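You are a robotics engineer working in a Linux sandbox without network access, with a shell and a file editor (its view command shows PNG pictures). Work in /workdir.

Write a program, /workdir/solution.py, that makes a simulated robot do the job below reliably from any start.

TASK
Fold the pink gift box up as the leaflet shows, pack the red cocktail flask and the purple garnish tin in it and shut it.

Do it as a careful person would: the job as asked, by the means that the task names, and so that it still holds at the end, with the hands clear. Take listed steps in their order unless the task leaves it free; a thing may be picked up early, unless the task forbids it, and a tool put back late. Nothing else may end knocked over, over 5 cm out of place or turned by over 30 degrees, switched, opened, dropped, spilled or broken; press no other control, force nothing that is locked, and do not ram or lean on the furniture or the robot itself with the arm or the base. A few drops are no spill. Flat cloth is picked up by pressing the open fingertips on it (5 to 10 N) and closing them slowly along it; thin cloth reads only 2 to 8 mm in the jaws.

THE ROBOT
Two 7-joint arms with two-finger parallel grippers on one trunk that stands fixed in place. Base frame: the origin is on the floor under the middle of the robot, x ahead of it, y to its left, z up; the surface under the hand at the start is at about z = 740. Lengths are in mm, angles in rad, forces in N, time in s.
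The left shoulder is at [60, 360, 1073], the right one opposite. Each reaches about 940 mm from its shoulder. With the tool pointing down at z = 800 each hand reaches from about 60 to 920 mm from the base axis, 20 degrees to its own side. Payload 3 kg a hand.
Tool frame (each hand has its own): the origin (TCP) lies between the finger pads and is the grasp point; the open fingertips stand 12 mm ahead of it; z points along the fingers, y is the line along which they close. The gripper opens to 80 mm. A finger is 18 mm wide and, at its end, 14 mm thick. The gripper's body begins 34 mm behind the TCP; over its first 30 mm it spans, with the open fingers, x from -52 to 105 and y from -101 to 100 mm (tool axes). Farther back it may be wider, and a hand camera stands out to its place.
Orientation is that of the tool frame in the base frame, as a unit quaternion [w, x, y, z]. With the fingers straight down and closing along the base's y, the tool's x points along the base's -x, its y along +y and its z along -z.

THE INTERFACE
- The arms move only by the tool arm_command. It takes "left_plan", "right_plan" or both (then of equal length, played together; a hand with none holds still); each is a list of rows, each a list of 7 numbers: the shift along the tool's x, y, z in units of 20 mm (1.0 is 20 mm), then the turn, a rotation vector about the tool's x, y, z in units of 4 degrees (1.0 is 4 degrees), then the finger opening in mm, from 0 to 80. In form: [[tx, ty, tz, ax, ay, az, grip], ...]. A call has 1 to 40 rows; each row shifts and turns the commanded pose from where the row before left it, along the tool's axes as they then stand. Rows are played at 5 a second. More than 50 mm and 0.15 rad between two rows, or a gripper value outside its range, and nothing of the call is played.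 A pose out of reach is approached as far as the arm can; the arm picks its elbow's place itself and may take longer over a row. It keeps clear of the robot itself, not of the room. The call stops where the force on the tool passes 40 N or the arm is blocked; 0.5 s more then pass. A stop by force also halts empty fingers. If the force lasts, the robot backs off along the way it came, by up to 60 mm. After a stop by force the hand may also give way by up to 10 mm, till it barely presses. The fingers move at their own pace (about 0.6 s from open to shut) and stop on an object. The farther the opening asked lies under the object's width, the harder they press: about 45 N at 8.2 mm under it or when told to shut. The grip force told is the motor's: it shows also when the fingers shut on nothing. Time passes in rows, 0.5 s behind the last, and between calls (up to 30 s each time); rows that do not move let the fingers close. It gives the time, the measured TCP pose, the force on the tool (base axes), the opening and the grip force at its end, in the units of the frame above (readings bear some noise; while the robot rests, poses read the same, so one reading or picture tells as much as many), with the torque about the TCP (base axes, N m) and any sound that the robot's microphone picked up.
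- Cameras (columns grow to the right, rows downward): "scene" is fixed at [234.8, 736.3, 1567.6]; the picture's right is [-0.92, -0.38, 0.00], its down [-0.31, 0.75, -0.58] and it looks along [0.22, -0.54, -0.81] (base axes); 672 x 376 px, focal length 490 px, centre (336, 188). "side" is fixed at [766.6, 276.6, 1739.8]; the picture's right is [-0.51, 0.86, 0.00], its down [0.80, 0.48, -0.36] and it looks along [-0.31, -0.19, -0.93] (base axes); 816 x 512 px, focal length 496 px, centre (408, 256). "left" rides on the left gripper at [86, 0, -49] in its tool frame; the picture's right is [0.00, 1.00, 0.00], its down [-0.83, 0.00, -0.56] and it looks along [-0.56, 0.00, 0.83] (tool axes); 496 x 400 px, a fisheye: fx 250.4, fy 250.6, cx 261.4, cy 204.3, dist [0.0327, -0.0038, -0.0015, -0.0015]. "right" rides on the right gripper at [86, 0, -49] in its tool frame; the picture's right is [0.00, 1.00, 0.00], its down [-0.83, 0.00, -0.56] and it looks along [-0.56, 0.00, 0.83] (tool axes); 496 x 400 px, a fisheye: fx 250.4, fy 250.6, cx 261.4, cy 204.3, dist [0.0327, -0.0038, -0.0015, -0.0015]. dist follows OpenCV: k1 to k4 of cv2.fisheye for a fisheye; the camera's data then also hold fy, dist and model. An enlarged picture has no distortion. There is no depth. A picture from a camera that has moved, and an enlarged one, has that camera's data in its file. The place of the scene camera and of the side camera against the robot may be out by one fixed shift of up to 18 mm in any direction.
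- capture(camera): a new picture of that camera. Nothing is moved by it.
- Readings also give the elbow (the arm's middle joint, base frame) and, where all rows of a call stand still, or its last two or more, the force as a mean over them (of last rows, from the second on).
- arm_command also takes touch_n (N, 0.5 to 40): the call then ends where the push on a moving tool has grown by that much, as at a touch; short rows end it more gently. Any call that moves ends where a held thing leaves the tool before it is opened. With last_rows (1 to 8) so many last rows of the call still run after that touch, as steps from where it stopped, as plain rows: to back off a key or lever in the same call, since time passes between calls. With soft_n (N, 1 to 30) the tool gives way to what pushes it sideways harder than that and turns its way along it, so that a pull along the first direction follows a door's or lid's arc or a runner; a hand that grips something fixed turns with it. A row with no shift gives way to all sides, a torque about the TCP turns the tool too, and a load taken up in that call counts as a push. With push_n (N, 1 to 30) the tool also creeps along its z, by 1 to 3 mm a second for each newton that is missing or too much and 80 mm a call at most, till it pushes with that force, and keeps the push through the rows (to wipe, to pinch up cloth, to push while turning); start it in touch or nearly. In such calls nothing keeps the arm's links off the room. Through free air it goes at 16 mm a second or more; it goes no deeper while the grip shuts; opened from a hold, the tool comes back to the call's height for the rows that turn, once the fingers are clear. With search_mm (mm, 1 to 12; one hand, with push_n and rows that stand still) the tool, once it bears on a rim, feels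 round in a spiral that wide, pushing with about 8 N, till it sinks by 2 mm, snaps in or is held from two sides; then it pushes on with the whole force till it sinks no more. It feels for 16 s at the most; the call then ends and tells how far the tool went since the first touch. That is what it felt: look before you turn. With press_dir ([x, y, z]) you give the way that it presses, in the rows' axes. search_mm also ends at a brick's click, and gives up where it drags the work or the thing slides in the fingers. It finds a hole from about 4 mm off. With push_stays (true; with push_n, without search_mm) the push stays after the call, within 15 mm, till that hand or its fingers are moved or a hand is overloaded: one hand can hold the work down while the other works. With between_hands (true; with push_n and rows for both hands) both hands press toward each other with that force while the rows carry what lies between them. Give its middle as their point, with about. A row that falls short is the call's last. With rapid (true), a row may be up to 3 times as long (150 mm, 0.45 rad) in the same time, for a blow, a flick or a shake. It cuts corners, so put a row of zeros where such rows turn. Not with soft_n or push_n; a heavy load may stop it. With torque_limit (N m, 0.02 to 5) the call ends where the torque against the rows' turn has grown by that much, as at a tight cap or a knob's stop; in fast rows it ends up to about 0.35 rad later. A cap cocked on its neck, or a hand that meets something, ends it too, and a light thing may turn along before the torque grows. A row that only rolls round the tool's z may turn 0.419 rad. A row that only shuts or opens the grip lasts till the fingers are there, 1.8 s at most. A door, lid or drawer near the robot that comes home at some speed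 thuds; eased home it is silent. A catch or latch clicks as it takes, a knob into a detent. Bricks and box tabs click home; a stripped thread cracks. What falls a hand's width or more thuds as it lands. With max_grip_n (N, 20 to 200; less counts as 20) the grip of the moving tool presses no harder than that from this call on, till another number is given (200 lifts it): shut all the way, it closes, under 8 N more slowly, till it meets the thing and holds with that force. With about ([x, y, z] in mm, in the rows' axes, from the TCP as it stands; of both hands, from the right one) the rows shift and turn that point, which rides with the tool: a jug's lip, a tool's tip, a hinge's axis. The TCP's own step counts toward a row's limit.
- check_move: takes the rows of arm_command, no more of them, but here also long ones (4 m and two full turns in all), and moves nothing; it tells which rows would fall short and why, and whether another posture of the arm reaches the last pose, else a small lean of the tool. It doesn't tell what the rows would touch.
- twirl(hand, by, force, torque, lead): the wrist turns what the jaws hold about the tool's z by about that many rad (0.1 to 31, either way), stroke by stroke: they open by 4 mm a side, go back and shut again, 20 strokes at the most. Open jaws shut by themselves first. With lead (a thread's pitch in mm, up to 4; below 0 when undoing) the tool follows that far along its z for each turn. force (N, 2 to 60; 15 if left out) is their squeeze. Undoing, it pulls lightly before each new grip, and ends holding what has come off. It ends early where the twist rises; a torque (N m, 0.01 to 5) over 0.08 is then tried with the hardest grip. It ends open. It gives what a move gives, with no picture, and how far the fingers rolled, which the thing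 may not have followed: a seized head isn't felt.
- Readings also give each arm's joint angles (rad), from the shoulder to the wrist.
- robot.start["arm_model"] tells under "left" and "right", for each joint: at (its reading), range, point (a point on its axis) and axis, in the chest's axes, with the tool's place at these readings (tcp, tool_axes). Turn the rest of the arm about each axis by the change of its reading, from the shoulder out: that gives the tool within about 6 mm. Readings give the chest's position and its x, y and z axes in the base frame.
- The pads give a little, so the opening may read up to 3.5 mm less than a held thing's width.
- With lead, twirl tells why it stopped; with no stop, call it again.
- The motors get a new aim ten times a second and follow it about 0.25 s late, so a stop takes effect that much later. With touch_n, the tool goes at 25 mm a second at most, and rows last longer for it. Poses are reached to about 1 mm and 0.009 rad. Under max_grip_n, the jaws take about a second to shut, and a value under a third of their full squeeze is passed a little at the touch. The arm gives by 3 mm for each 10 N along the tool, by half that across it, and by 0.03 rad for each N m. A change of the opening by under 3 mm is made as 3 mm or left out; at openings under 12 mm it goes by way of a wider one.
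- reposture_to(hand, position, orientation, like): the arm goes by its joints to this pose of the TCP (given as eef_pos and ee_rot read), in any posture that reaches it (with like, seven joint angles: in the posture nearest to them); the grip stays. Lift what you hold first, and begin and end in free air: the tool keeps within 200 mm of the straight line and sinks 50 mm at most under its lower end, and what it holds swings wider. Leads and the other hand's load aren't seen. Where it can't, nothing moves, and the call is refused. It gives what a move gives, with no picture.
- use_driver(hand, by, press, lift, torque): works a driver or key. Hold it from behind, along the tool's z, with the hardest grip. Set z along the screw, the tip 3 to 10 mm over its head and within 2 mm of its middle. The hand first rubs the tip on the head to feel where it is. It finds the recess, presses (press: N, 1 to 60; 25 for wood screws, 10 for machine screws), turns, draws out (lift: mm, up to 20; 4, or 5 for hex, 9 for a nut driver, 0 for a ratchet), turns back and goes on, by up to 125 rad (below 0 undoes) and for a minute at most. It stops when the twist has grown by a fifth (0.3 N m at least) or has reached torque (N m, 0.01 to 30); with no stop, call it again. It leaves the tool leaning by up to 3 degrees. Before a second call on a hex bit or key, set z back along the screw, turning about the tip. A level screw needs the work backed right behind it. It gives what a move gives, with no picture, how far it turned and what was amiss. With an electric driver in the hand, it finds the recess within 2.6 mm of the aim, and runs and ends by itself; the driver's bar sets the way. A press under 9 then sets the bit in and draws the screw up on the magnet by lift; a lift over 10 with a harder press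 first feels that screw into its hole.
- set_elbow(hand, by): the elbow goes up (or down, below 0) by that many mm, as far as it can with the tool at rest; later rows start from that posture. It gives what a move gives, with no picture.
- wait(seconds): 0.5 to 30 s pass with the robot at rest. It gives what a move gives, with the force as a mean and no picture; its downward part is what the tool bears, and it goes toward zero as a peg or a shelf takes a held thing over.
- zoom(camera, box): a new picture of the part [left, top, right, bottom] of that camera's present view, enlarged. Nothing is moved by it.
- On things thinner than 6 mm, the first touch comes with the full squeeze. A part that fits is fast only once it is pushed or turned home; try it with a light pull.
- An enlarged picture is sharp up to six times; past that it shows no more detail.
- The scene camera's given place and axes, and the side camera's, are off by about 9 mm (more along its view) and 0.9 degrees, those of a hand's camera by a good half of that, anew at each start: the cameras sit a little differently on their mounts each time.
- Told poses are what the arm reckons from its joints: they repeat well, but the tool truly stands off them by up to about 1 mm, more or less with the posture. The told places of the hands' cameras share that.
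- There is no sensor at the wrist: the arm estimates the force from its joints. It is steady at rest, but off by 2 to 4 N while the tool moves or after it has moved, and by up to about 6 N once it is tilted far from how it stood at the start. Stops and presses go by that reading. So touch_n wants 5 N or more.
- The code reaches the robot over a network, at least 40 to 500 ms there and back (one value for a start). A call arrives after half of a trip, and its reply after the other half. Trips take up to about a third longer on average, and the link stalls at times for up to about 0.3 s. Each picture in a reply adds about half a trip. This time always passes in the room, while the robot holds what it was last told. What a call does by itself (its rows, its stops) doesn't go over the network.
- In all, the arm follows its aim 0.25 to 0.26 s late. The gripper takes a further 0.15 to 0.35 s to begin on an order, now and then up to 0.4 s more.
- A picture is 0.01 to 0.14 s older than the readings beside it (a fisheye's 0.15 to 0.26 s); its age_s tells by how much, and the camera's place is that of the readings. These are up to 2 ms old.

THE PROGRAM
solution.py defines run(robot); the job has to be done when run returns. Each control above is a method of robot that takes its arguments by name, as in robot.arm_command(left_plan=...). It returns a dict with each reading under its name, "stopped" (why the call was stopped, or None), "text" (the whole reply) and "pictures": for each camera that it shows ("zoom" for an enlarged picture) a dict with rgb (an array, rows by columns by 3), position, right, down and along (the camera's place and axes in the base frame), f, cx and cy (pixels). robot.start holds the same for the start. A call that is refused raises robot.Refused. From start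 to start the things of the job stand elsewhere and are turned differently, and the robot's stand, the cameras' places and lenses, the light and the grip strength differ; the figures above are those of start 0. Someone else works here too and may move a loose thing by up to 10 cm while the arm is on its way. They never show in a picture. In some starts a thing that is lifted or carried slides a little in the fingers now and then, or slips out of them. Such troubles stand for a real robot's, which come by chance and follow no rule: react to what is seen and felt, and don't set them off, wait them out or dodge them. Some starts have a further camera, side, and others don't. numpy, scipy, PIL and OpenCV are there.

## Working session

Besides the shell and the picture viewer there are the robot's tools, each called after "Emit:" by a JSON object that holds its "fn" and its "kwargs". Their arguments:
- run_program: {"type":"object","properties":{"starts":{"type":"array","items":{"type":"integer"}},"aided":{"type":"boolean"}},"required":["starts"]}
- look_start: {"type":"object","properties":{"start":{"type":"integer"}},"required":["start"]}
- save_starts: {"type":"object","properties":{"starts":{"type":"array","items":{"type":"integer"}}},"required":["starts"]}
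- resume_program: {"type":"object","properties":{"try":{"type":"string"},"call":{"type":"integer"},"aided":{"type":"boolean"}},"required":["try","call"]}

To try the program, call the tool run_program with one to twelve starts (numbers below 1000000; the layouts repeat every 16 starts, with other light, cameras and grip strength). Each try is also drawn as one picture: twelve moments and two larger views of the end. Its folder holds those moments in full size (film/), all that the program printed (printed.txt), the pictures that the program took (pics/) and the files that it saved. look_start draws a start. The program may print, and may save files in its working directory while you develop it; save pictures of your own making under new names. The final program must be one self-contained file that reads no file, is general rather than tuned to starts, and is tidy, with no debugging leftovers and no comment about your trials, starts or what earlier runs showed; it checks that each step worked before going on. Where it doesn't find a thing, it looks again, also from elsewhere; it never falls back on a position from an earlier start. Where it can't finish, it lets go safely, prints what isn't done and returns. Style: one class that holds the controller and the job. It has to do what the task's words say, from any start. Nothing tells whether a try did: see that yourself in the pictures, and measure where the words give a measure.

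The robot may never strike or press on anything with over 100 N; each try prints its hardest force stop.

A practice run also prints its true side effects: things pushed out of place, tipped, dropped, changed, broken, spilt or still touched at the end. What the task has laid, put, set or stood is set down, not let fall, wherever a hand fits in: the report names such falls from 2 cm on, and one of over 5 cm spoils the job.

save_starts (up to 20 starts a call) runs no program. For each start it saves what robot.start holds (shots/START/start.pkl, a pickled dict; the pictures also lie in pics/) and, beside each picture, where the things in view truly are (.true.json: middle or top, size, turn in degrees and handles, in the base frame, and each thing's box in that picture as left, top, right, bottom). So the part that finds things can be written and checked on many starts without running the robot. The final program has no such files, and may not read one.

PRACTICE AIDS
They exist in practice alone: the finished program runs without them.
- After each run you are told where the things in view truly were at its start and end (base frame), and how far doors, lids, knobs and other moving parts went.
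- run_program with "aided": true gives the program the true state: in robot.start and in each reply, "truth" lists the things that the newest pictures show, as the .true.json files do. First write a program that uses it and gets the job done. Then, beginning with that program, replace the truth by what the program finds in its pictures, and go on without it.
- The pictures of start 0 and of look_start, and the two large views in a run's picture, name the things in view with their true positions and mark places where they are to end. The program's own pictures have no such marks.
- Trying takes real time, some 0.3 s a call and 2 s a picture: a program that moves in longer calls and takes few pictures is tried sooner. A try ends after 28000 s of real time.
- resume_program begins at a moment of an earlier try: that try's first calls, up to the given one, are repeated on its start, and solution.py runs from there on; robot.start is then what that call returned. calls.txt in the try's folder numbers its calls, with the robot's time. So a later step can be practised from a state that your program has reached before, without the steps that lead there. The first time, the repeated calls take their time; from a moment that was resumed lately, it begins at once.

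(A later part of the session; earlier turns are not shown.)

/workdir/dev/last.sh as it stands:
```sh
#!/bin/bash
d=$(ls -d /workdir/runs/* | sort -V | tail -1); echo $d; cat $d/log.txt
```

Emit:
{"fn": "run_program", "kwargs": {"starts": [5], "aided": true}}

```text
start 5: the program ran to its end; ended at 36 s after 23 calls; force stops 0; side effects: none; picture: runs/010_start5/film.png
truly, at the start (base frame, mm): pink gift box middle [588.0, 75.0, 741.0], turned 172.0 degrees; red cocktail flask middle [637.0, -339.0, 749.0], turned 161.0 degrees; pink gift box inside top [588.0, 73.0, 743.0], turned 172.0 degrees; purple garnish tin middle [532.0, -333.0, 748.0], turned -108.0 degrees; pink gift box lid flap middle [543.0, -231.0, 741.0], turned to 0.0 degrees (shut 90.0, open 0.0); pink gift box right lid wing middle [466.0, -124.0, 741.0], turned to 0.0 degrees (shut 90.0, open 0.0); pink gift box lid middle [558.0, -134.0, 741.0], turned to 0.0 degrees (shut 90.0, open 0.0); pink gift box left lid wing middle [649.0, -151.0, 741.0], turned to 0.0 degrees (shut 90.0, open 0.0); pink gift box front wall middle [604.0, 182.0, 741.0], turned to -0.0 degrees (shut 90.0, open 0.0); pink gift box wall top middle [608.0, 212.0, 741.0], turned to -0.0 degrees (shut 90.0, open 0.0); pink gift box inner wall middle [613.0, 241.0, 741.0], turned to -0.0 degrees (shut 90.0, open 0.0); pink gift box left front ear middle [706.0, 167.0, 741.0], turned to -0.0 degrees (shut 90.0, open 0.0); pink gift box left side middle [690.0, 60.0, 741.0], turned to -0.0 degrees (shut 90.0, open 0.0); pink gift box right front ear middle [502.0, 196.0, 741.0], turned to -0.0 degrees (shut 90.0, open 0.0); pink gift box right side middle [486.0, 90.0, 741.0], turned to -0.0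 degrees (shut 90.0, open 0.0); pink gift box right back ear middle [471.0, -16.0, 741.0], turned to 0.0 degrees (shut 90.0, open 0.0)
truly, at the end (base frame, mm): pink gift box middle [587.0, 77.0, 742.0], turned 173.0 degrees; red cocktail flask middle [637.0, -339.0, 749.0], turned 161.0 degrees; pink gift box inside top [587.0, 76.0, 743.0], turned 173.0 degrees; purple garnish tin middle [532.0, -333.0, 748.0], turned -108.0 degrees; pink gift box left side middle [689.0, 64.0, 748.0], turned to 14.3 degrees (shut 90.0, open 0.0); pink gift box left front ear middle [702.0, 171.0, 748.0], turned to -0.0 degrees (shut 90.0, open 0.0); pink gift box front wall middle [601.0, 185.0, 742.0], turned to -0.0 degrees (shut 90.0, open 0.0); pink gift box wall top middle [605.0, 214.0, 742.0], turned to -0.0 degrees (shut 90.0, open 0.0); pink gift box inner wall middle [609.0, 244.0, 742.0], turned to -0.0 degrees (shut 90.0, open 0.0); pink gift box left back ear middle [674.0, -42.0, 749.0], turned to 1.3 degrees (shut 90.0, open 0.0); pink gift box back wall middle [573.0, -30.0, 741.0], turned to 0.0 degrees (shut 90.0, open 0.0); pink gift box right side middle [485.0, 91.0, 742.0], turned to 0.1 degrees (shut 90.0, open 0.0); pink gift box right front ear middle [499.0, 197.0, 742.0], turned to -0.0 degrees (shut 90.0, open 0.0); pink gift box lid flap middle [547.0, -230.0, 741.0], turned to -0.0 degrees (shut 90.0, open 0.0); pink gift box right back ear middle [471.0, -16.0, 742.0], turned to 1.3 degrees (shut 90.0, open 0.0); pink gift box right lid wing middle [468.0, -123.0, 742.0], turned to 0.0 degrees (shut 90.0, open 0.0)
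truly, parts that move: pink gift box lid flap turns from 90 (shut) to 0 (open) degrees: 0 at the start, 0 to 0 on the way, -0 at the end; pink gift box right lid wing turns from 90 (shut) to 0 (open) degrees: 0 at the start, 0 to 0 on the way, 0 at the end; pink gift box lid turns from 90 (shut) to 0 (open) degrees: 0 at the start, 0 to 0.1 on the way, -0 at the end; pink gift box left lid wing turns from 90 (shut) to 0 (open) degrees: 0 at the start, 0 to 0 on the way, 0 at the end; pink gift box front wall turns from 90 (shut) to 0 (open) degrees: -0 at the start, -0 to -0 on the way, -0 at the end; pink gift box wall top turns from 90 (shut) to 0 (open) degrees: -0 at the start, -0 to -0 on the way, -0 at the end; pink gift box inner wall turns from 90 (shut) to 0 (open) degrees: -0 at the start, -0 to -0 on the way, -0 at the end; pink gift box left front ear turns from 90 (shut) to 0 (open) degrees: -0 at the start, -0 to -0 on the way, -0 at the end
```

```bash
/workdir/dev/last.sh
```

```text
/workdir/runs/010_start5
[9] hold | l [259.3 127.4 260.5] err[-0.6  1.   0.5] F[-0.4  0.   2.1] g79.9 | r [-99.8   0.   15. ] err[0. 0. 0.] F[-3.7  6.7 23.2] g79.9
box [589.0, 75.0, 741.0] 172.0 0
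left hand would fall short: row 2 (row 2: the arm would meet the other arm; short by 196.0 mm and 0.0 rad; no clear posture reaches the last pose from here; it does with the tool turned by [-0.524, 0.0, 0.0] rad about the base axes) dict_keys(['stopped', 'text', 'left hand would fall short', 'truth', 'pictures'])
[16] edge | l [  20.8 -137.5   13. ] err[ 0.8 -2.7  1.5] F[-3.  -7.5  1.6] g0.0 | r [-99.1  -0.1  15.1] err[ 0.7 -0.1  0.1] F[-3.9  6.4 23.8] g79.9
[18] arc | l [  21.6 -121.9   48.9] err[ 1.6 -2.3  2.5] F[-0.4 -1.1  2.3] g0.0 | r [-98.1   0.5  15.1] err[1.6 0.5 0.1] F[-2.8  6.7 24.8] g79.9
left side 3.5 2 -> bw=0 fw=-0 iw=-0 lbe=1 lfe=-0 llw=0 ls=36 l=0 lf=-0 rbe=1 rfe=-0 rlw=0 rs=0 wt=-0 box [586.0, 77.0, 741.0] 173.0 0
   rest bw=0 fw=-0 iw=-0 lbe=1 lfe=-0 llw=0 ls=14 l=0 lf=-0 rbe=1 rfe=-0 rlw=0 rs=0 wt=-0
  NOTE left hand out of reach, approached as far as the arm can: row 3 (row 3: the arm would meet the other arm; short by 23.0 mm and 0.0 rad)
  SHORT left 230.6 0.01
  SHORT left 232.1 0.01
[24] edge | l [ 15.5 -65.5 128.6] err[0. 0. 0.] F[-0.7  0.5 -0.1] g0.0 | r [-100.6   -0.5   15.1] err[1.9 0.1 0.1] F[-1.4  6.  24.5] g79.9
  NOTE left hand out of reach, approached as far as the arm can: row 1 (row 1: the arm would meet the other arm; short by 32.0 mm and 0.0 rad)
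  SHORT left 197.9 0.0
[25] arc | l [ 16.2 -61.2 126.7] err[0. 0. 0.] F[-1.2 -1.2  4.2] g0.0 | r [-100.6   -0.5   15.1] err[1.9 0.1 0.1] F[-2.   6.2 25.2] g79.9
right side 3.5 2 -> bw=0 fw=-0 iw=-0 lbe=1 lfe=-0 llw=0 ls=14 l=0 lf=-0 rbe=1 rfe=-0 rlw=0 rs=0 wt=-0 box [587.0, 78.0, 741.0] 173.0 0
  NOTE left hand out of reach, approached as far as the arm can: row 1 (row 1: the arm would meet the other arm; short by 25.0 mm and 0.0 rad)
  SHORT left 93.4 0.0
   rest bw=0 fw=-0 iw=-0 lbe=1 lfe=-0 llw=0 ls=14 l=0 lf=-0 rbe=1 rfe=-0 rlw=0 rs=0 wt=-0
  NOTE left hand out of reach, approached as far as the arm can: row 1 (row 1: the arm would meet the other arm; short by 14.0 mm and 0.105 rad)
  SHORT left 223.5 1.56
  NOTE left hand out of reach, approached as far as the arm can: row 3 (row 3: the arm would meet the other arm; short by 3.0 mm and 0.017 rad)
  SHORT left 221.7 1.56
[29] edge | l [ 16.8 -61.  126.3] err[0. 0. 0.] F[-2.  -2.6  5.1] g0.0 | r [-100.5   -0.5   15.1] err[2.  0.1 0.1] F[-1.   5.5 24.1] g79.9
  NOTE left hand out of reach, approached as far as the arm can: row 1 (row 1: the arm would meet the other arm; short by 18.0 mm and 0.122 rad)
  SHORT left 170.1 1.56
[30] arc | l [ 16.8 -61.  126.3] err[0. 0. 0.] F[-2.  -2.7  5.1] g0.0 | r [-100.5   -0.5   15.1] err[2.  0.1 0.1] F[-1.1  5.6 24.1] g79.9
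inner wall 3.5 0 -> bw=0 fw=-0 iw=-0 lbe=1 lfe=-0 llw=0 ls=14 l=0 lf=-0 rbe=1 rfe=-0 rlw=0 rs=0 wt=-0 box [587.0, 78.0, 741.0] 173.0 0
   rest bw=0 fw=-0 iw=-0 lbe=1 lfe=-0 llw=0 ls=14 l=0 lf=-0 rbe=1 rfe=-0 rlw=0 rs=0 wt=-0
  SHORT right 12.5 0.0
```

```bash
cd /workdir && ls -la . dev runs && cat dev/lib.py && cat dev/p1.py && cat dev/e6.py && cat dev/mk.sh dev/last.sh
```

```text
.:
total 44
drwxr-xr-x  7 agent agent 4096 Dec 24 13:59 .
drwxr-xr-x 22 root  root  4096 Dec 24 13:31 ..
drwxr-xr-x  2 agent agent 4096 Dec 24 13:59 dev
drwxr-xr-x  2 agent agent 4096 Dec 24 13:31 pics
drwxr-xr-x 11 agent agent 4096 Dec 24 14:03 runs
drwxr-xr-x 18 agent agent 4096 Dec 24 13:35 shots
-rw-r--r--  1 agent agent 8323 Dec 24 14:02 solution.py
drwxr-xr-x  3 agent agent 4096 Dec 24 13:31 start0

dev:
total 20420
drwxr-xr-x 2 agent agent    4096 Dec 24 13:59 .
drwxr-xr-x 7 agent agent    4096 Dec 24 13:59 ..
-rw-r--r-- 1 agent agent 2930077 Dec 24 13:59 a.png
-rw-r--r-- 1 agent agent 1305698 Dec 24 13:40 b.png
-rw-r--r-- 1 agent agent  581999 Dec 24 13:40 c.png
-rw-r--r-- 1 agent agent    1056 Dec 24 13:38 e1.py
-rw-r--r-- 1 agent agent    1277 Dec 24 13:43 e2.py
-rw-r--r-- 1 agent agent    2749 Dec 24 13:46 e3.py
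-rw-r--r-- 1 agent agent    2396 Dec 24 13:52 e4.py
-rw-r--r-- 1 agent agent    1676 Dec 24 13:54 e5.py
-rw-r--r-- 1 agent agent     787 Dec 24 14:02 e6.py
-rw-r--r-- 1 agent agent    1049 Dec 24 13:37 geo.py
-rwxr-xr-x 1 agent agent      84 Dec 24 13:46 last.sh
-rw-r--r-- 1 agent agent    5099 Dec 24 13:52 lib.py
-rw-r--r-- 1 agent agent 4346321 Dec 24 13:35 m_left.png
-rw-r--r-- 1 agent agent 4327856 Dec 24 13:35 m_right.png
-rw-r--r-- 1 agent agent 3612619 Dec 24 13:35 m_scene.png
-rw-r--r-- 1 agent agent 3722521 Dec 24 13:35 m_side.png
-rwxr-xr-x 1 agent agent     122 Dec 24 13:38 mk.sh
-rw-r--r-- 1 agent agent    1112 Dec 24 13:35 mont.py
-rw-r--r-- 1 agent agent    2437 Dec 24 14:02 p1.py
-rw-r--r-- 1 agent agent    1334 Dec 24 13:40 rect.py
-rw-r--r-- 1 agent agent    1152 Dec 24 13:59 top.py

runs:
total 44
drwxr-xr-x 11 agent agent 4096 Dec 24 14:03 .
drwxr-xr-x  7 agent agent 4096 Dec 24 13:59 ..
drwxr-xr-x  4 agent agent 4096 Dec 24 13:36 002_start6
drwxr-xr-x  4 agent agent 4096 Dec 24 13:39 003_start5
drwxr-xr-x  4 agent agent 4096 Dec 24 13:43 004_start5
drwxr-xr-x  4 agent agent 4096 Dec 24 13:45 005_start5
drwxr-xr-x  4 agent agent 4096 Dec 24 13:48 006_start5
drwxr-xr-x  4 agent agent 4096 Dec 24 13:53 007_start5
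drwxr-xr-x  4 agent agent 4096 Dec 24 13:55 008_start5
drwxr-xr-x  4 agent agent 4096 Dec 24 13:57 009_start5
drwxr-xr-x  4 agent agent 4096 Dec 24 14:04 010_start5
import numpy as np, cv2, time
_LOG=[]
def print(*a):
    with open('log.txt','a') as f: f.write(' '.join(str(x) for x in a)+'\n')
from scipy.spatial.transform import Rotation as Rot
np.set_printoptions(precision=1, suppress=True, linewidth=200)
def rz(a): return Rot.from_euler('z',a,degrees=True).as_matrix()
def rax(ax,a): ax=np.array(ax,float); return Rot.from_rotvec(ax/np.linalg.norm(ax)*np.radians(a)).as_matrix()
DOWN=np.diag([-1.,1,-1])
def quat2R(q): return Rot.from_quat([q[1],q[2],q[3],q[0]]).as_matrix()
def R2quat(R): q=Rot.from_matrix(R).as_quat(); return [q[3],q[0],q[1],q[2]]
def frame(z,y):
    z=np.array(z,float); z/=np.linalg.norm(z); y=np.array(y,float); y-=z*(y@z); y/=np.linalg.norm(y)
    return np.column_stack([np.cross(y,z),y,z])
class Dev:
    def __init__(s,robot):
        s.r=robot; s.last=robot.start; s.T={}; s.upd(robot.start)
        s.cmd={h:s.pose(h) for h in ('left','right')}
        s.grip={h:float(min(80,max(0,s.last[h+'_gripper_width']))) for h in ('left','right')}
    def upd(s,r):
        if 'left_eef_pos' in r: s.last=r
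        t=r.get('truth')
        if t:
            if isinstance(t,dict): t=t['things']
            for x in t: s.T[x['name'].replace('pink gift box ','')]=x
        return r
    def pose(s,h): return np.array(s.last[h+'_eef_pos'],float),quat2R(s.last[h+'_ee_rot'])
    def force(s,h): return np.array(s.last.get(h+'_mean force',s.last[h+'_ft_force']))
    def interp(s,a,b,step,turn):
        rv=Rot.from_matrix(a[1].T@b[1]).as_rotvec()
        n=max(1,int(np.ceil(max(np.linalg.norm(b[0]-a[0])/step,np.linalg.norm(rv)/turn)-1e-9)))
        return [(a[0]+(b[0]-a[0])*k/n,a[1]@Rot.from_rotvec(rv*k/n).as_matrix()) for k in range(1,n+1)]
    def rows(s,h,way,step=40,turn=.13,grip=None):
        if grip is not None: s.grip[h]=grip
        cur=s.cmd[h]; out=[]
        for w in way:
            if len(w)>2: s.grip[h]=w[2]
            for q in s.interp(cur,(np.array(w[0],float),w[1]),step,turn):
                out.append([*(cur[1].T@(q[0]-cur[0])/20),*(Rot.from_matrix(cur[1].T@q[1]).as_rotvec()/np.radians(4)),s.grip[h]]); cur=q
        s.cmd[h]=cur
        return [[float(v) for v in r] for r in out]
    def go(s,left=None,right=None,step=40,turn=.13,still=0,**kw):
        P={h:s.rows(h,w,step,turn) for h,w in (('left',left),('right',right)) if w is not None}
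        n=max(len(p) for p in P.values())+still
        for h in P: P[h]+=[[0,0,0,0,0,0,s.grip[h]]]*(n-len(P[h]))
        for i in range(0,n,40):
            r=s.upd(s.r.arm_command(**{h+'_plan':p[i:i+40] for h,p in P.items()},**kw))
            if r['stopped']:
                print('  STOP',r['stopped'])
                for h in P: s.cmd[h]=s.pose(h)
                break
        s.notes(r)
        for h in P:
            e=np.linalg.norm(s.cmd[h][0]-s.pose(h)[0]); a=Rot.from_matrix(s.cmd[h][1].T@s.pose(h)[1]).magnitude()
            if e>9 or a>.1 or 'push_n' in kw:
                if 'push_n' not in kw: print('  SHORT',h,round(e,1),round(a,2))
                s.cmd[h]=s.pose(h)
        return r
    def notes(s,r):
        for l in r['text'].split('\n'):
            if not l.startswith(('clock','left_','right_','chest','left joints','right joints','stops so far','stopped in','hardest')): print('  NOTE',l)
    def mv(s,h,way,**kw): return s.go(**{h:way},**kw)
    def cap(s,c): return s.upd(s.r.capture(camera=c))['pictures'][c]
    def zoom(s,c,box): return s.upd(s.r.zoom(camera=c,box=[int(b) for b in box]))['pictures']['zoom']
    def setbox(s):
        b=s.T['pink gift box']; s.c=np.array([*b['centre'][:2],740.]); yaw=b['yaw']-90
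        s.B=rz(yaw); s.yaw=yaw
    def W(s,u,v,z): return s.c+s.B@np.array([u,v,z],float)
    def L(s,p): return s.B.T@(np.array(p)-s.c)
    def angles(s):
        return ' '.join(f"{''.join(w[0] for w in n.split())}={t['now']:.0f}" for n,t in sorted(s.T.items()) if 'now' in t)
    def st(s,tag=''):
        o=f"[{s.last['clock']:.0f}] {tag}"
        for h in ('left','right'):
            o+=f" | {h[0]} {s.L(s.pose(h)[0])} err{s.B.T@(s.pose(h)[0]-s.cmd[h][0])} F{s.B.T@s.force(h)} g{s.last[h+'_gripper_width']:.1f}"
        print(o)
def project(pic,P):
    d=np.atleast_2d(P)-pic['position']; x,y,z=d@pic['right'],d@pic['down'],d@pic['along']
    if pic.get('model')=='fisheye':
        r=np.hypot(x,y); th=np.arctan2(r,z); k=pic['dist']
        td=th*(1+k[0]*th**2+k[1]*th**4+k[2]*th**6+k[3]*th**8)/np.maximum(r,1e-9)
        return np.stack([pic['cx']+pic['f']*x*td,pic['cy']+pic['fy']*y*td],-1)
    return np.stack([pic['cx']+pic['f']*x/z,pic['cy']+pic['f']*y/z],-1)
UP=np.array([0,0,1.])
def tipose(d,P,n,tilt,yoff,cam,zoff=12):
    # tool pose with its point (0,yoff,zoff) [y measured along n] at box point P; tilt>0 raises the finger on the +n side
    n=d.B@np.array([n[0],n[1],0.]); t=np.radians(tilt)
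    y=n*np.cos(t)+UP*np.sin(t); z=-UP*np.cos(t)+n*np.sin(t)
    R=frame(z,y)
    if R[:,0]@(d.B@np.array([cam[0],cam[1],0.]))<0: R=R@rz(180)
    return d.W(*P)-y*yoff-z*zoff,R
def sync(d,h): d.cmd[h]=d.pose(h)
def boxs(d): b=d.T['pink gift box']; return f"box {b['centre']} {b['yaw']} {b['tilt']}"
def V(d,n): return d.B@np.array([n[0],n[1],0.])
def tool(d,P,cam,lean=0,tip=(0,0,12)):
    # camera toward box direction cam; lean>0 leans the hand toward the camera side; tool point tip at box point P
    x=V(d,cam); x/=np.linalg.norm(x); R=np.column_stack([x,np.cross(-UP,x),-UP])@rax([0,1,0],-lean)
    return d.W(*P)-R@np.array(tip,float),R
def hold(d,h,P,cam,lean=0,force=25,w=80):
    tip=(8*np.sign(lean),0,12)
    d.mv(h,[(*tool(d,(*P,110),cam,lean,tip),w),tool(d,(*P,8),cam,lean,tip)])
    d.mv(h,[tool(d,(*P,0),cam,lean,tip)],step=2)
    R=d.cmd[h][1]
    d.go(**{h:[]},still=6,push_n=force,push_stays=True,press_dir=[float(x) for x in R.T@-UP]); d.setbox(); d.st('hold'); print(boxs(d))
def leave(d,h,dz=120):
    p,R=d.cmd[h]; d.mv(h,[(p+UP*dz,R)],still=1); sync(d,h)
def prise(d,h,name,H,n,L,cam,over=3,top=45,spiral=0,rows=6,lean=0):
    H=np.array([*H,0.]); N=np.array([*n,0.]); side=np.sign(np.dot(cam,n))
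    if side: tip=(-8.8*side,0,12)
    else: tip=(0,-14.3*np.sign(tool(d,H,cam)[1][:,1]@V(d,n)),12)
    def at(r,z): return tool(d,H+N*r+UP*z,cam,lean,tip)
    d.mv(h,[(*at(L+5,100),0),at(L+5,10)],still=1); sync(d,h)
    d.mv(h,[at(L+5,-1),at(L-over,-0.5)],step=3); d.st('edge')
    way=[]
    for a in np.linspace(0,top,rows+1)[1:]:
        t=np.radians(a); r=L-over-spiral*a/top
        way.append(at(r*np.cos(t)+1.*np.sin(t),1.5+r*np.sin(t)-1.*np.cos(t)))
    d.mv(h,way); d.st('arc'); print(name,over,spiral,'->',d.angles(),boxs(d))
    p,R=d.cmd[h]; d.mv(h,[(p+V(d,n)*25,R),(p+V(d,n)*25+UP*90,R)]); print('   rest',d.angles()); sync(d,h)
def turn(d,h,name,H,n,L,cam,a0,tops,dwell=0):
    H=np.array([*H,1.5])
    def at(a,r): return tipose(d,H,n,a-90,0,cam,zoff=r)
    r=L-8
    d.mv(h,[(*at(a0,r+70),50),at(a0,r)],still=1); d.st('fork'); print(d.T[name]['now'],boxs(d))
    for top in tops:
        d.grip[h]=0; d.go(**{h:[]},still=3,max_grip_n=20); print('pinch',d.last[h+'_gripper_width'],d.last[h+'_finger_force'],d.T[name]['now'],boxs(d))
        d.mv(h,[at(a,r) for a in np.linspace(a0,top,int(abs(top-a0)/6)+2)[1:]],still=1); print('turned',top,d.B.T@d.force(h),d.T[name]['now'],boxs(d))
        if dwell: d.upd(d.r.wait(seconds=dwell))
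        d.grip[h]=50; d.go(**{h:[]},still=3); print('released',d.T[name]['now'],boxs(d)); a0=top
    d.upd(d.r.wait(seconds=8)); print('later',d.T[name]['now'])
    d.mv(h,[at(a0,r+40),at(90,r+90)]); d.cap(h); print('after',d.angles(),boxs(d)); sync(d,h); d.setbox()
def run(robot):
    d=Dev(robot); d.setbox(); d.cap('left')
    d.mv('left',[([500,350,1000],DOWN)])
    hold(d,'right',(-100,0),(-1,0))
    r=robot.check_move(left_plan=[[0,-15,0,0,0,0,0],[0,0,10,0,0,0,0]]); print(r['text'][-600:],r.keys())
    prise(d,'left','left side',(20,-76.5),(0,-1),53,(0,1),over=3.5,spiral=2); d.setbox()
    prise(d,'left','right side',(20,76.5),(0,1),53,(0,1),over=3.5,spiral=2); d.setbox()
    prise(d,'left','inner wall',(134.5,0),(1,0),56.5,(1,0),over=3.5,top=70,rows=8); d.setbox()
    leave(d,'right'); d.mv('right',[([450,-300,1000],DOWN)])
    if d.T['left side']['now']>15: turn(d,'left','left side',(0,-76.5),(0,-1),53,(1,0),60,[70,90,115])
    if d.T['right side']['now']>15: turn(d,'left','right side',(0,76.5),(0,1),53,(1,0),60,[90,108],dwell=10)
#!/bin/bash
cd /workdir; cat dev/lib.py "$@" > solution.py; python3 -c "import ast;ast.parse(open('solution.py').read())"
#!/bin/bash
d=$(ls -d /workdir/runs/* | sort -V | tail -1); echo $d; cat $d/log.txt
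```

```bash
cd /workdir && cat dev/rect.py dev/top.py; ls shots/5 shots/5/pics; cat shots/5/pics/000_left.true.json | head -c 5000
```

```text
import sys,json; sys.path.insert(0,'/workdir/dev')
from lib import *
def load(f):
    p={k:(np.array(v) if isinstance(v,list) else v) for k,v in json.load(open(f+'.json')).items()}
    p['rgb']=cv2.imread(f+'.png')[:,:,::-1]; return p
def rect(p,c,yaw,u0,u1,v0,v1,z,s=4):
    u,v=np.meshgrid(np.arange(u0,u1,1/s),np.arange(v1,v0,-1/s))
    P=np.stack([u.ravel(),v.ravel(),0*u.ravel()],-1)@rz(yaw).T+[c[0],c[1],z]
    q=project(p,P).reshape(*u.shape,2).astype(np.float32)
    im=cv2.remap(np.ascontiguousarray(p['rgb'][:,:,::-1]),q[...,0]-.5,q[...,1]-.5,cv2.INTER_CUBIC)
    for x in range(int(np.ceil(u0/20))*20,u1,20):
        cv2.line(im,(int((x-u0)*s),0),(int((x-u0)*s),im.shape[0]),(0,200,0),1); cv2.putText(im,str(x),(int((x-u0)*s)+2,12),0,.4,(0,255,255),1)
    for y in range(int(np.ceil(v0/20))*20,v1,20):
        cv2.line(im,(0,int((v1-y)*s)),(im.shape[1],int((v1-y)*s)),(0,200,0),1); cv2.putText(im,str(y),(2,int((v1-y)*s)-2),0,.4,(0,255,255),1)
    return im
if __name__=='__main__':
    a=rect(load('runs/003_start5/pics/004_zoom'),(588,75),81.7,-345,-110,-140,140,743)
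    b=rect(load('runs/003_start5/pics/008_zoom'),(588,75),81.7,-150,160,-140,140,743)
    cv2.imwrite('dev/a.png',a); cv2.imwrite('dev/b.png',b)
    cv2.imwrite('dev/c.png',rect(load('runs/002_start6/pics/007_zoom'),(531,234),72.8,40,210,-140,140,743))
import sys,pickle; sys.path.insert(0,'/workdir/dev')
from lib import *
ims=[]
for s in range(16):
    d=pickle.load(open(f'shots/{s}/start.pkl','rb'))
    x,y=np.meshgrid(np.arange(1000,300,-2.),np.arange(650,-500,-2.),indexing='ij')
    P=np.stack([x.ravel(),y.ravel(),740+0*x.ravel()],-1); out=None
    for c in ('left','right'):
        p=d['pictures'][c]; q=project(p,P).reshape(*x.shape,2).astype(np.float32)
        im=cv2.remap(np.ascontiguousarray(p['rgb'][:,:,::-1]),q[...,0]-.5,q[...,1]-.5,cv2.INTER_LINEAR)
        if out is None: out=im
        else:
            m=(y<(d['left_eef_pos'][1]+d['right_eef_pos'][1])/2-100); out[m]=im[m]
    for X in range(400,1000,100): cv2.line(out,(0,(1000-X)//2),(575,(1000-X)//2),(0,255,0),1); cv2.putText(out,str(X),(0,(1000-X)//2),0,.4,(0,255,255))
    for Y in range(-400,650,200): cv2.line(out,((650-Y)//2,0),((650-Y)//2,350),(0,255,0),1); cv2.putText(out,str(Y),((650-Y)//2,345),0,.4,(0,255,255))
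    cv2.putText(out,str(s),(5,25),0,1,(0,255,255),2); ims.append(cv2.resize(out,(500,304),interpolation=cv2.INTER_AREA))
cv2.imwrite('dev/a.png',np.vstack([np.hstack(ims[i*4:i*4+4]) for i in range(4)]))
shots/5:
pics
start.pkl

shots/5/pics:
000_left.json
000_left.png
000_left.true.json
000_right.json
000_right.png
000_right.true.json
000_scene.json
000_scene.png
000_scene.true.json
000_side.json
000_side.png
000_side.true.json
{"time_s": 0.0, "things": [{"name": "pink gift box", "centre": [588.0, 75.0, 741.0], "size": [153.0, 163.0, 3.0], "yaw": 172.0, "tilt": 0, "foot_top_z": [740.0, 743.0], "box": [159, 45, 284, 159]}, {"name": "red cocktail flask", "centre": [637.0, -339.0, 749.0], "size": [52.0, 110.0, 18.0], "yaw": 161.0, "tilt": 0, "foot_top_z": [740.0, 758.0], "box": [13, 134, 56, 176]}, {"name": "pink gift box inside", "top": [588.0, 73.0, 743.0], "size": [126.0, 126.0], "yaw": 172.0}, {"name": "purple garnish tin", "centre": [532.0, -333.0, 748.0], "size": [52.0, 52.0, 17.0], "yaw": -108.0, "tilt": 0, "foot_top_z": [740.0, 757.0], "box": [6, 88, 36, 126]}, {"name": "pink gift box lid flap", "centre": [543.0, -231.0, 741.0], "handles": [[541.0, -246.0, 741.0]], "moves": "turns", "axis": [-0.99, 0.14, 0.0], "pivot": [547.0, -209.0, 741.0], "now": 0.0, "shut_open": [90.0, 0.0], "box": [31, 56, 84, 143]}, {"name": "pink gift box right lid wing", "centre": [466.0, -124.0, 741.0], "handles": [[447.0, -134.0, 741.0]], "moves": "turns", "axis": [0.14, 0.99, 0.0], "pivot": [486.0, -124.0, 741.0], "now": 0.0, "shut_open": [90.0, 0.0], "box": [60, 13, 144, 73]}, {"name": "pink gift box lid", "centre": [558.0, -134.0, 741.0], "moves": "turns", "axis": [-0.99, 0.14, 0.0], "pivot": [569.0, -58.0, 741.0], "now": 0.0, "shut_open": [90.0, 0.0], "box": [44, 37, 154, 153]}, {"name":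 "pink gift box left lid wing", "centre": [649.0, -151.0, 741.0], "handles": [[663.0, -165.0, 741.0]], "moves": "turns", "axis": [-0.14, -0.99, 0.0], "pivot": [629.0, -144.0, 741.0], "now": 0.0, "shut_open": [90.0, 0.0], "box": [70, 130, 137, 166]}, {"name": "pink gift box front wall", "centre": [604.0, 182.0, 741.0], "moves": "turns", "axis": [0.99, -0.14, 0.0], "pivot": [600.0, 156.0, 741.0], "now": -0.0, "shut_open": [90.0, 0.0], "box": [266, 60, 323, 161]}, {"name": "pink gift box wall top", "centre": [608.0, 212.0, 741.0], "moves": "turns", "axis": [0.99, -0.14, 0.0], "pivot": [608.0, 208.0, 741.0], "now": -0.0, "shut_open": [90.0, 0.0], "box": [296, 68, 327, 160]}, {"name": "pink gift box inner wall", "centre": [613.0, 241.0, 741.0], "handles": [[615.0, 259.0, 741.0]], "moves": "turns", "axis": [0.99, -0.14, 0.0], "pivot": [609.0, 215.0, 741.0], "now": -0.0, "shut_open": [90.0, 0.0], "box": [299, 68, 360, 164]}, {"name": "pink gift box left front ear", "centre": [706.0, 167.0, 741.0], "handles": [[699.0, 190.0, 741.0]], "moves": "turns", "axis": [0.99, -0.14, 0.0], "pivot": [702.0, 137.0, 741.0], "now": -0.0, "shut_open": [90.0, 0.0], "box": [260, 158, 300, 185]}, {"name": "pink gift box left side", "centre": [690.0, 60.0, 741.0], "moves": "turns", "axis": [-0.14, -0.99, 0.0], "pivot": [664.0, 64.0, 741.0], "now": -0.0, "shut_open": [90.0, 0.0], "box": [169, 143, 265, 185]}, {"name": "pink gift box right front ear", "centre": [502.0, 196.0, 741.0], "handles": [[509.0, 218.0, 741.0]], "moves": "turns", "axis": [0.99, -0.14, 0.0], "pivot": [497.0, 167.0, 741.0], "now": -0.0, "shut_open": [90.0, 0.0], "box": [278, 25, 328, 66]}, {"name": "pink gift box right side", "centre": [486.0, 90.0, 741.0], "moves": "turns", "axis": [0.14, 0.99, 0.0], "pivot": [513.0, 86.0, 741.0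], "now": -0.0, "shut_open": [90.0, 0.0], "box": [166, 10, 287, 66]}, {"name": "pink gift box right back ear", "centre": [471.0, -16.0, 741.0], "handles": [[472.0, -39.0, 741.0]], "moves": "turns", "axis": [-0.99, 0.14, 0.0], "pivot": [474.0, 13.0, 741.0], "now": 0.0, "shut_open": [90.0, 0.0], "box": [129, 13, 178, 56]}]}
```

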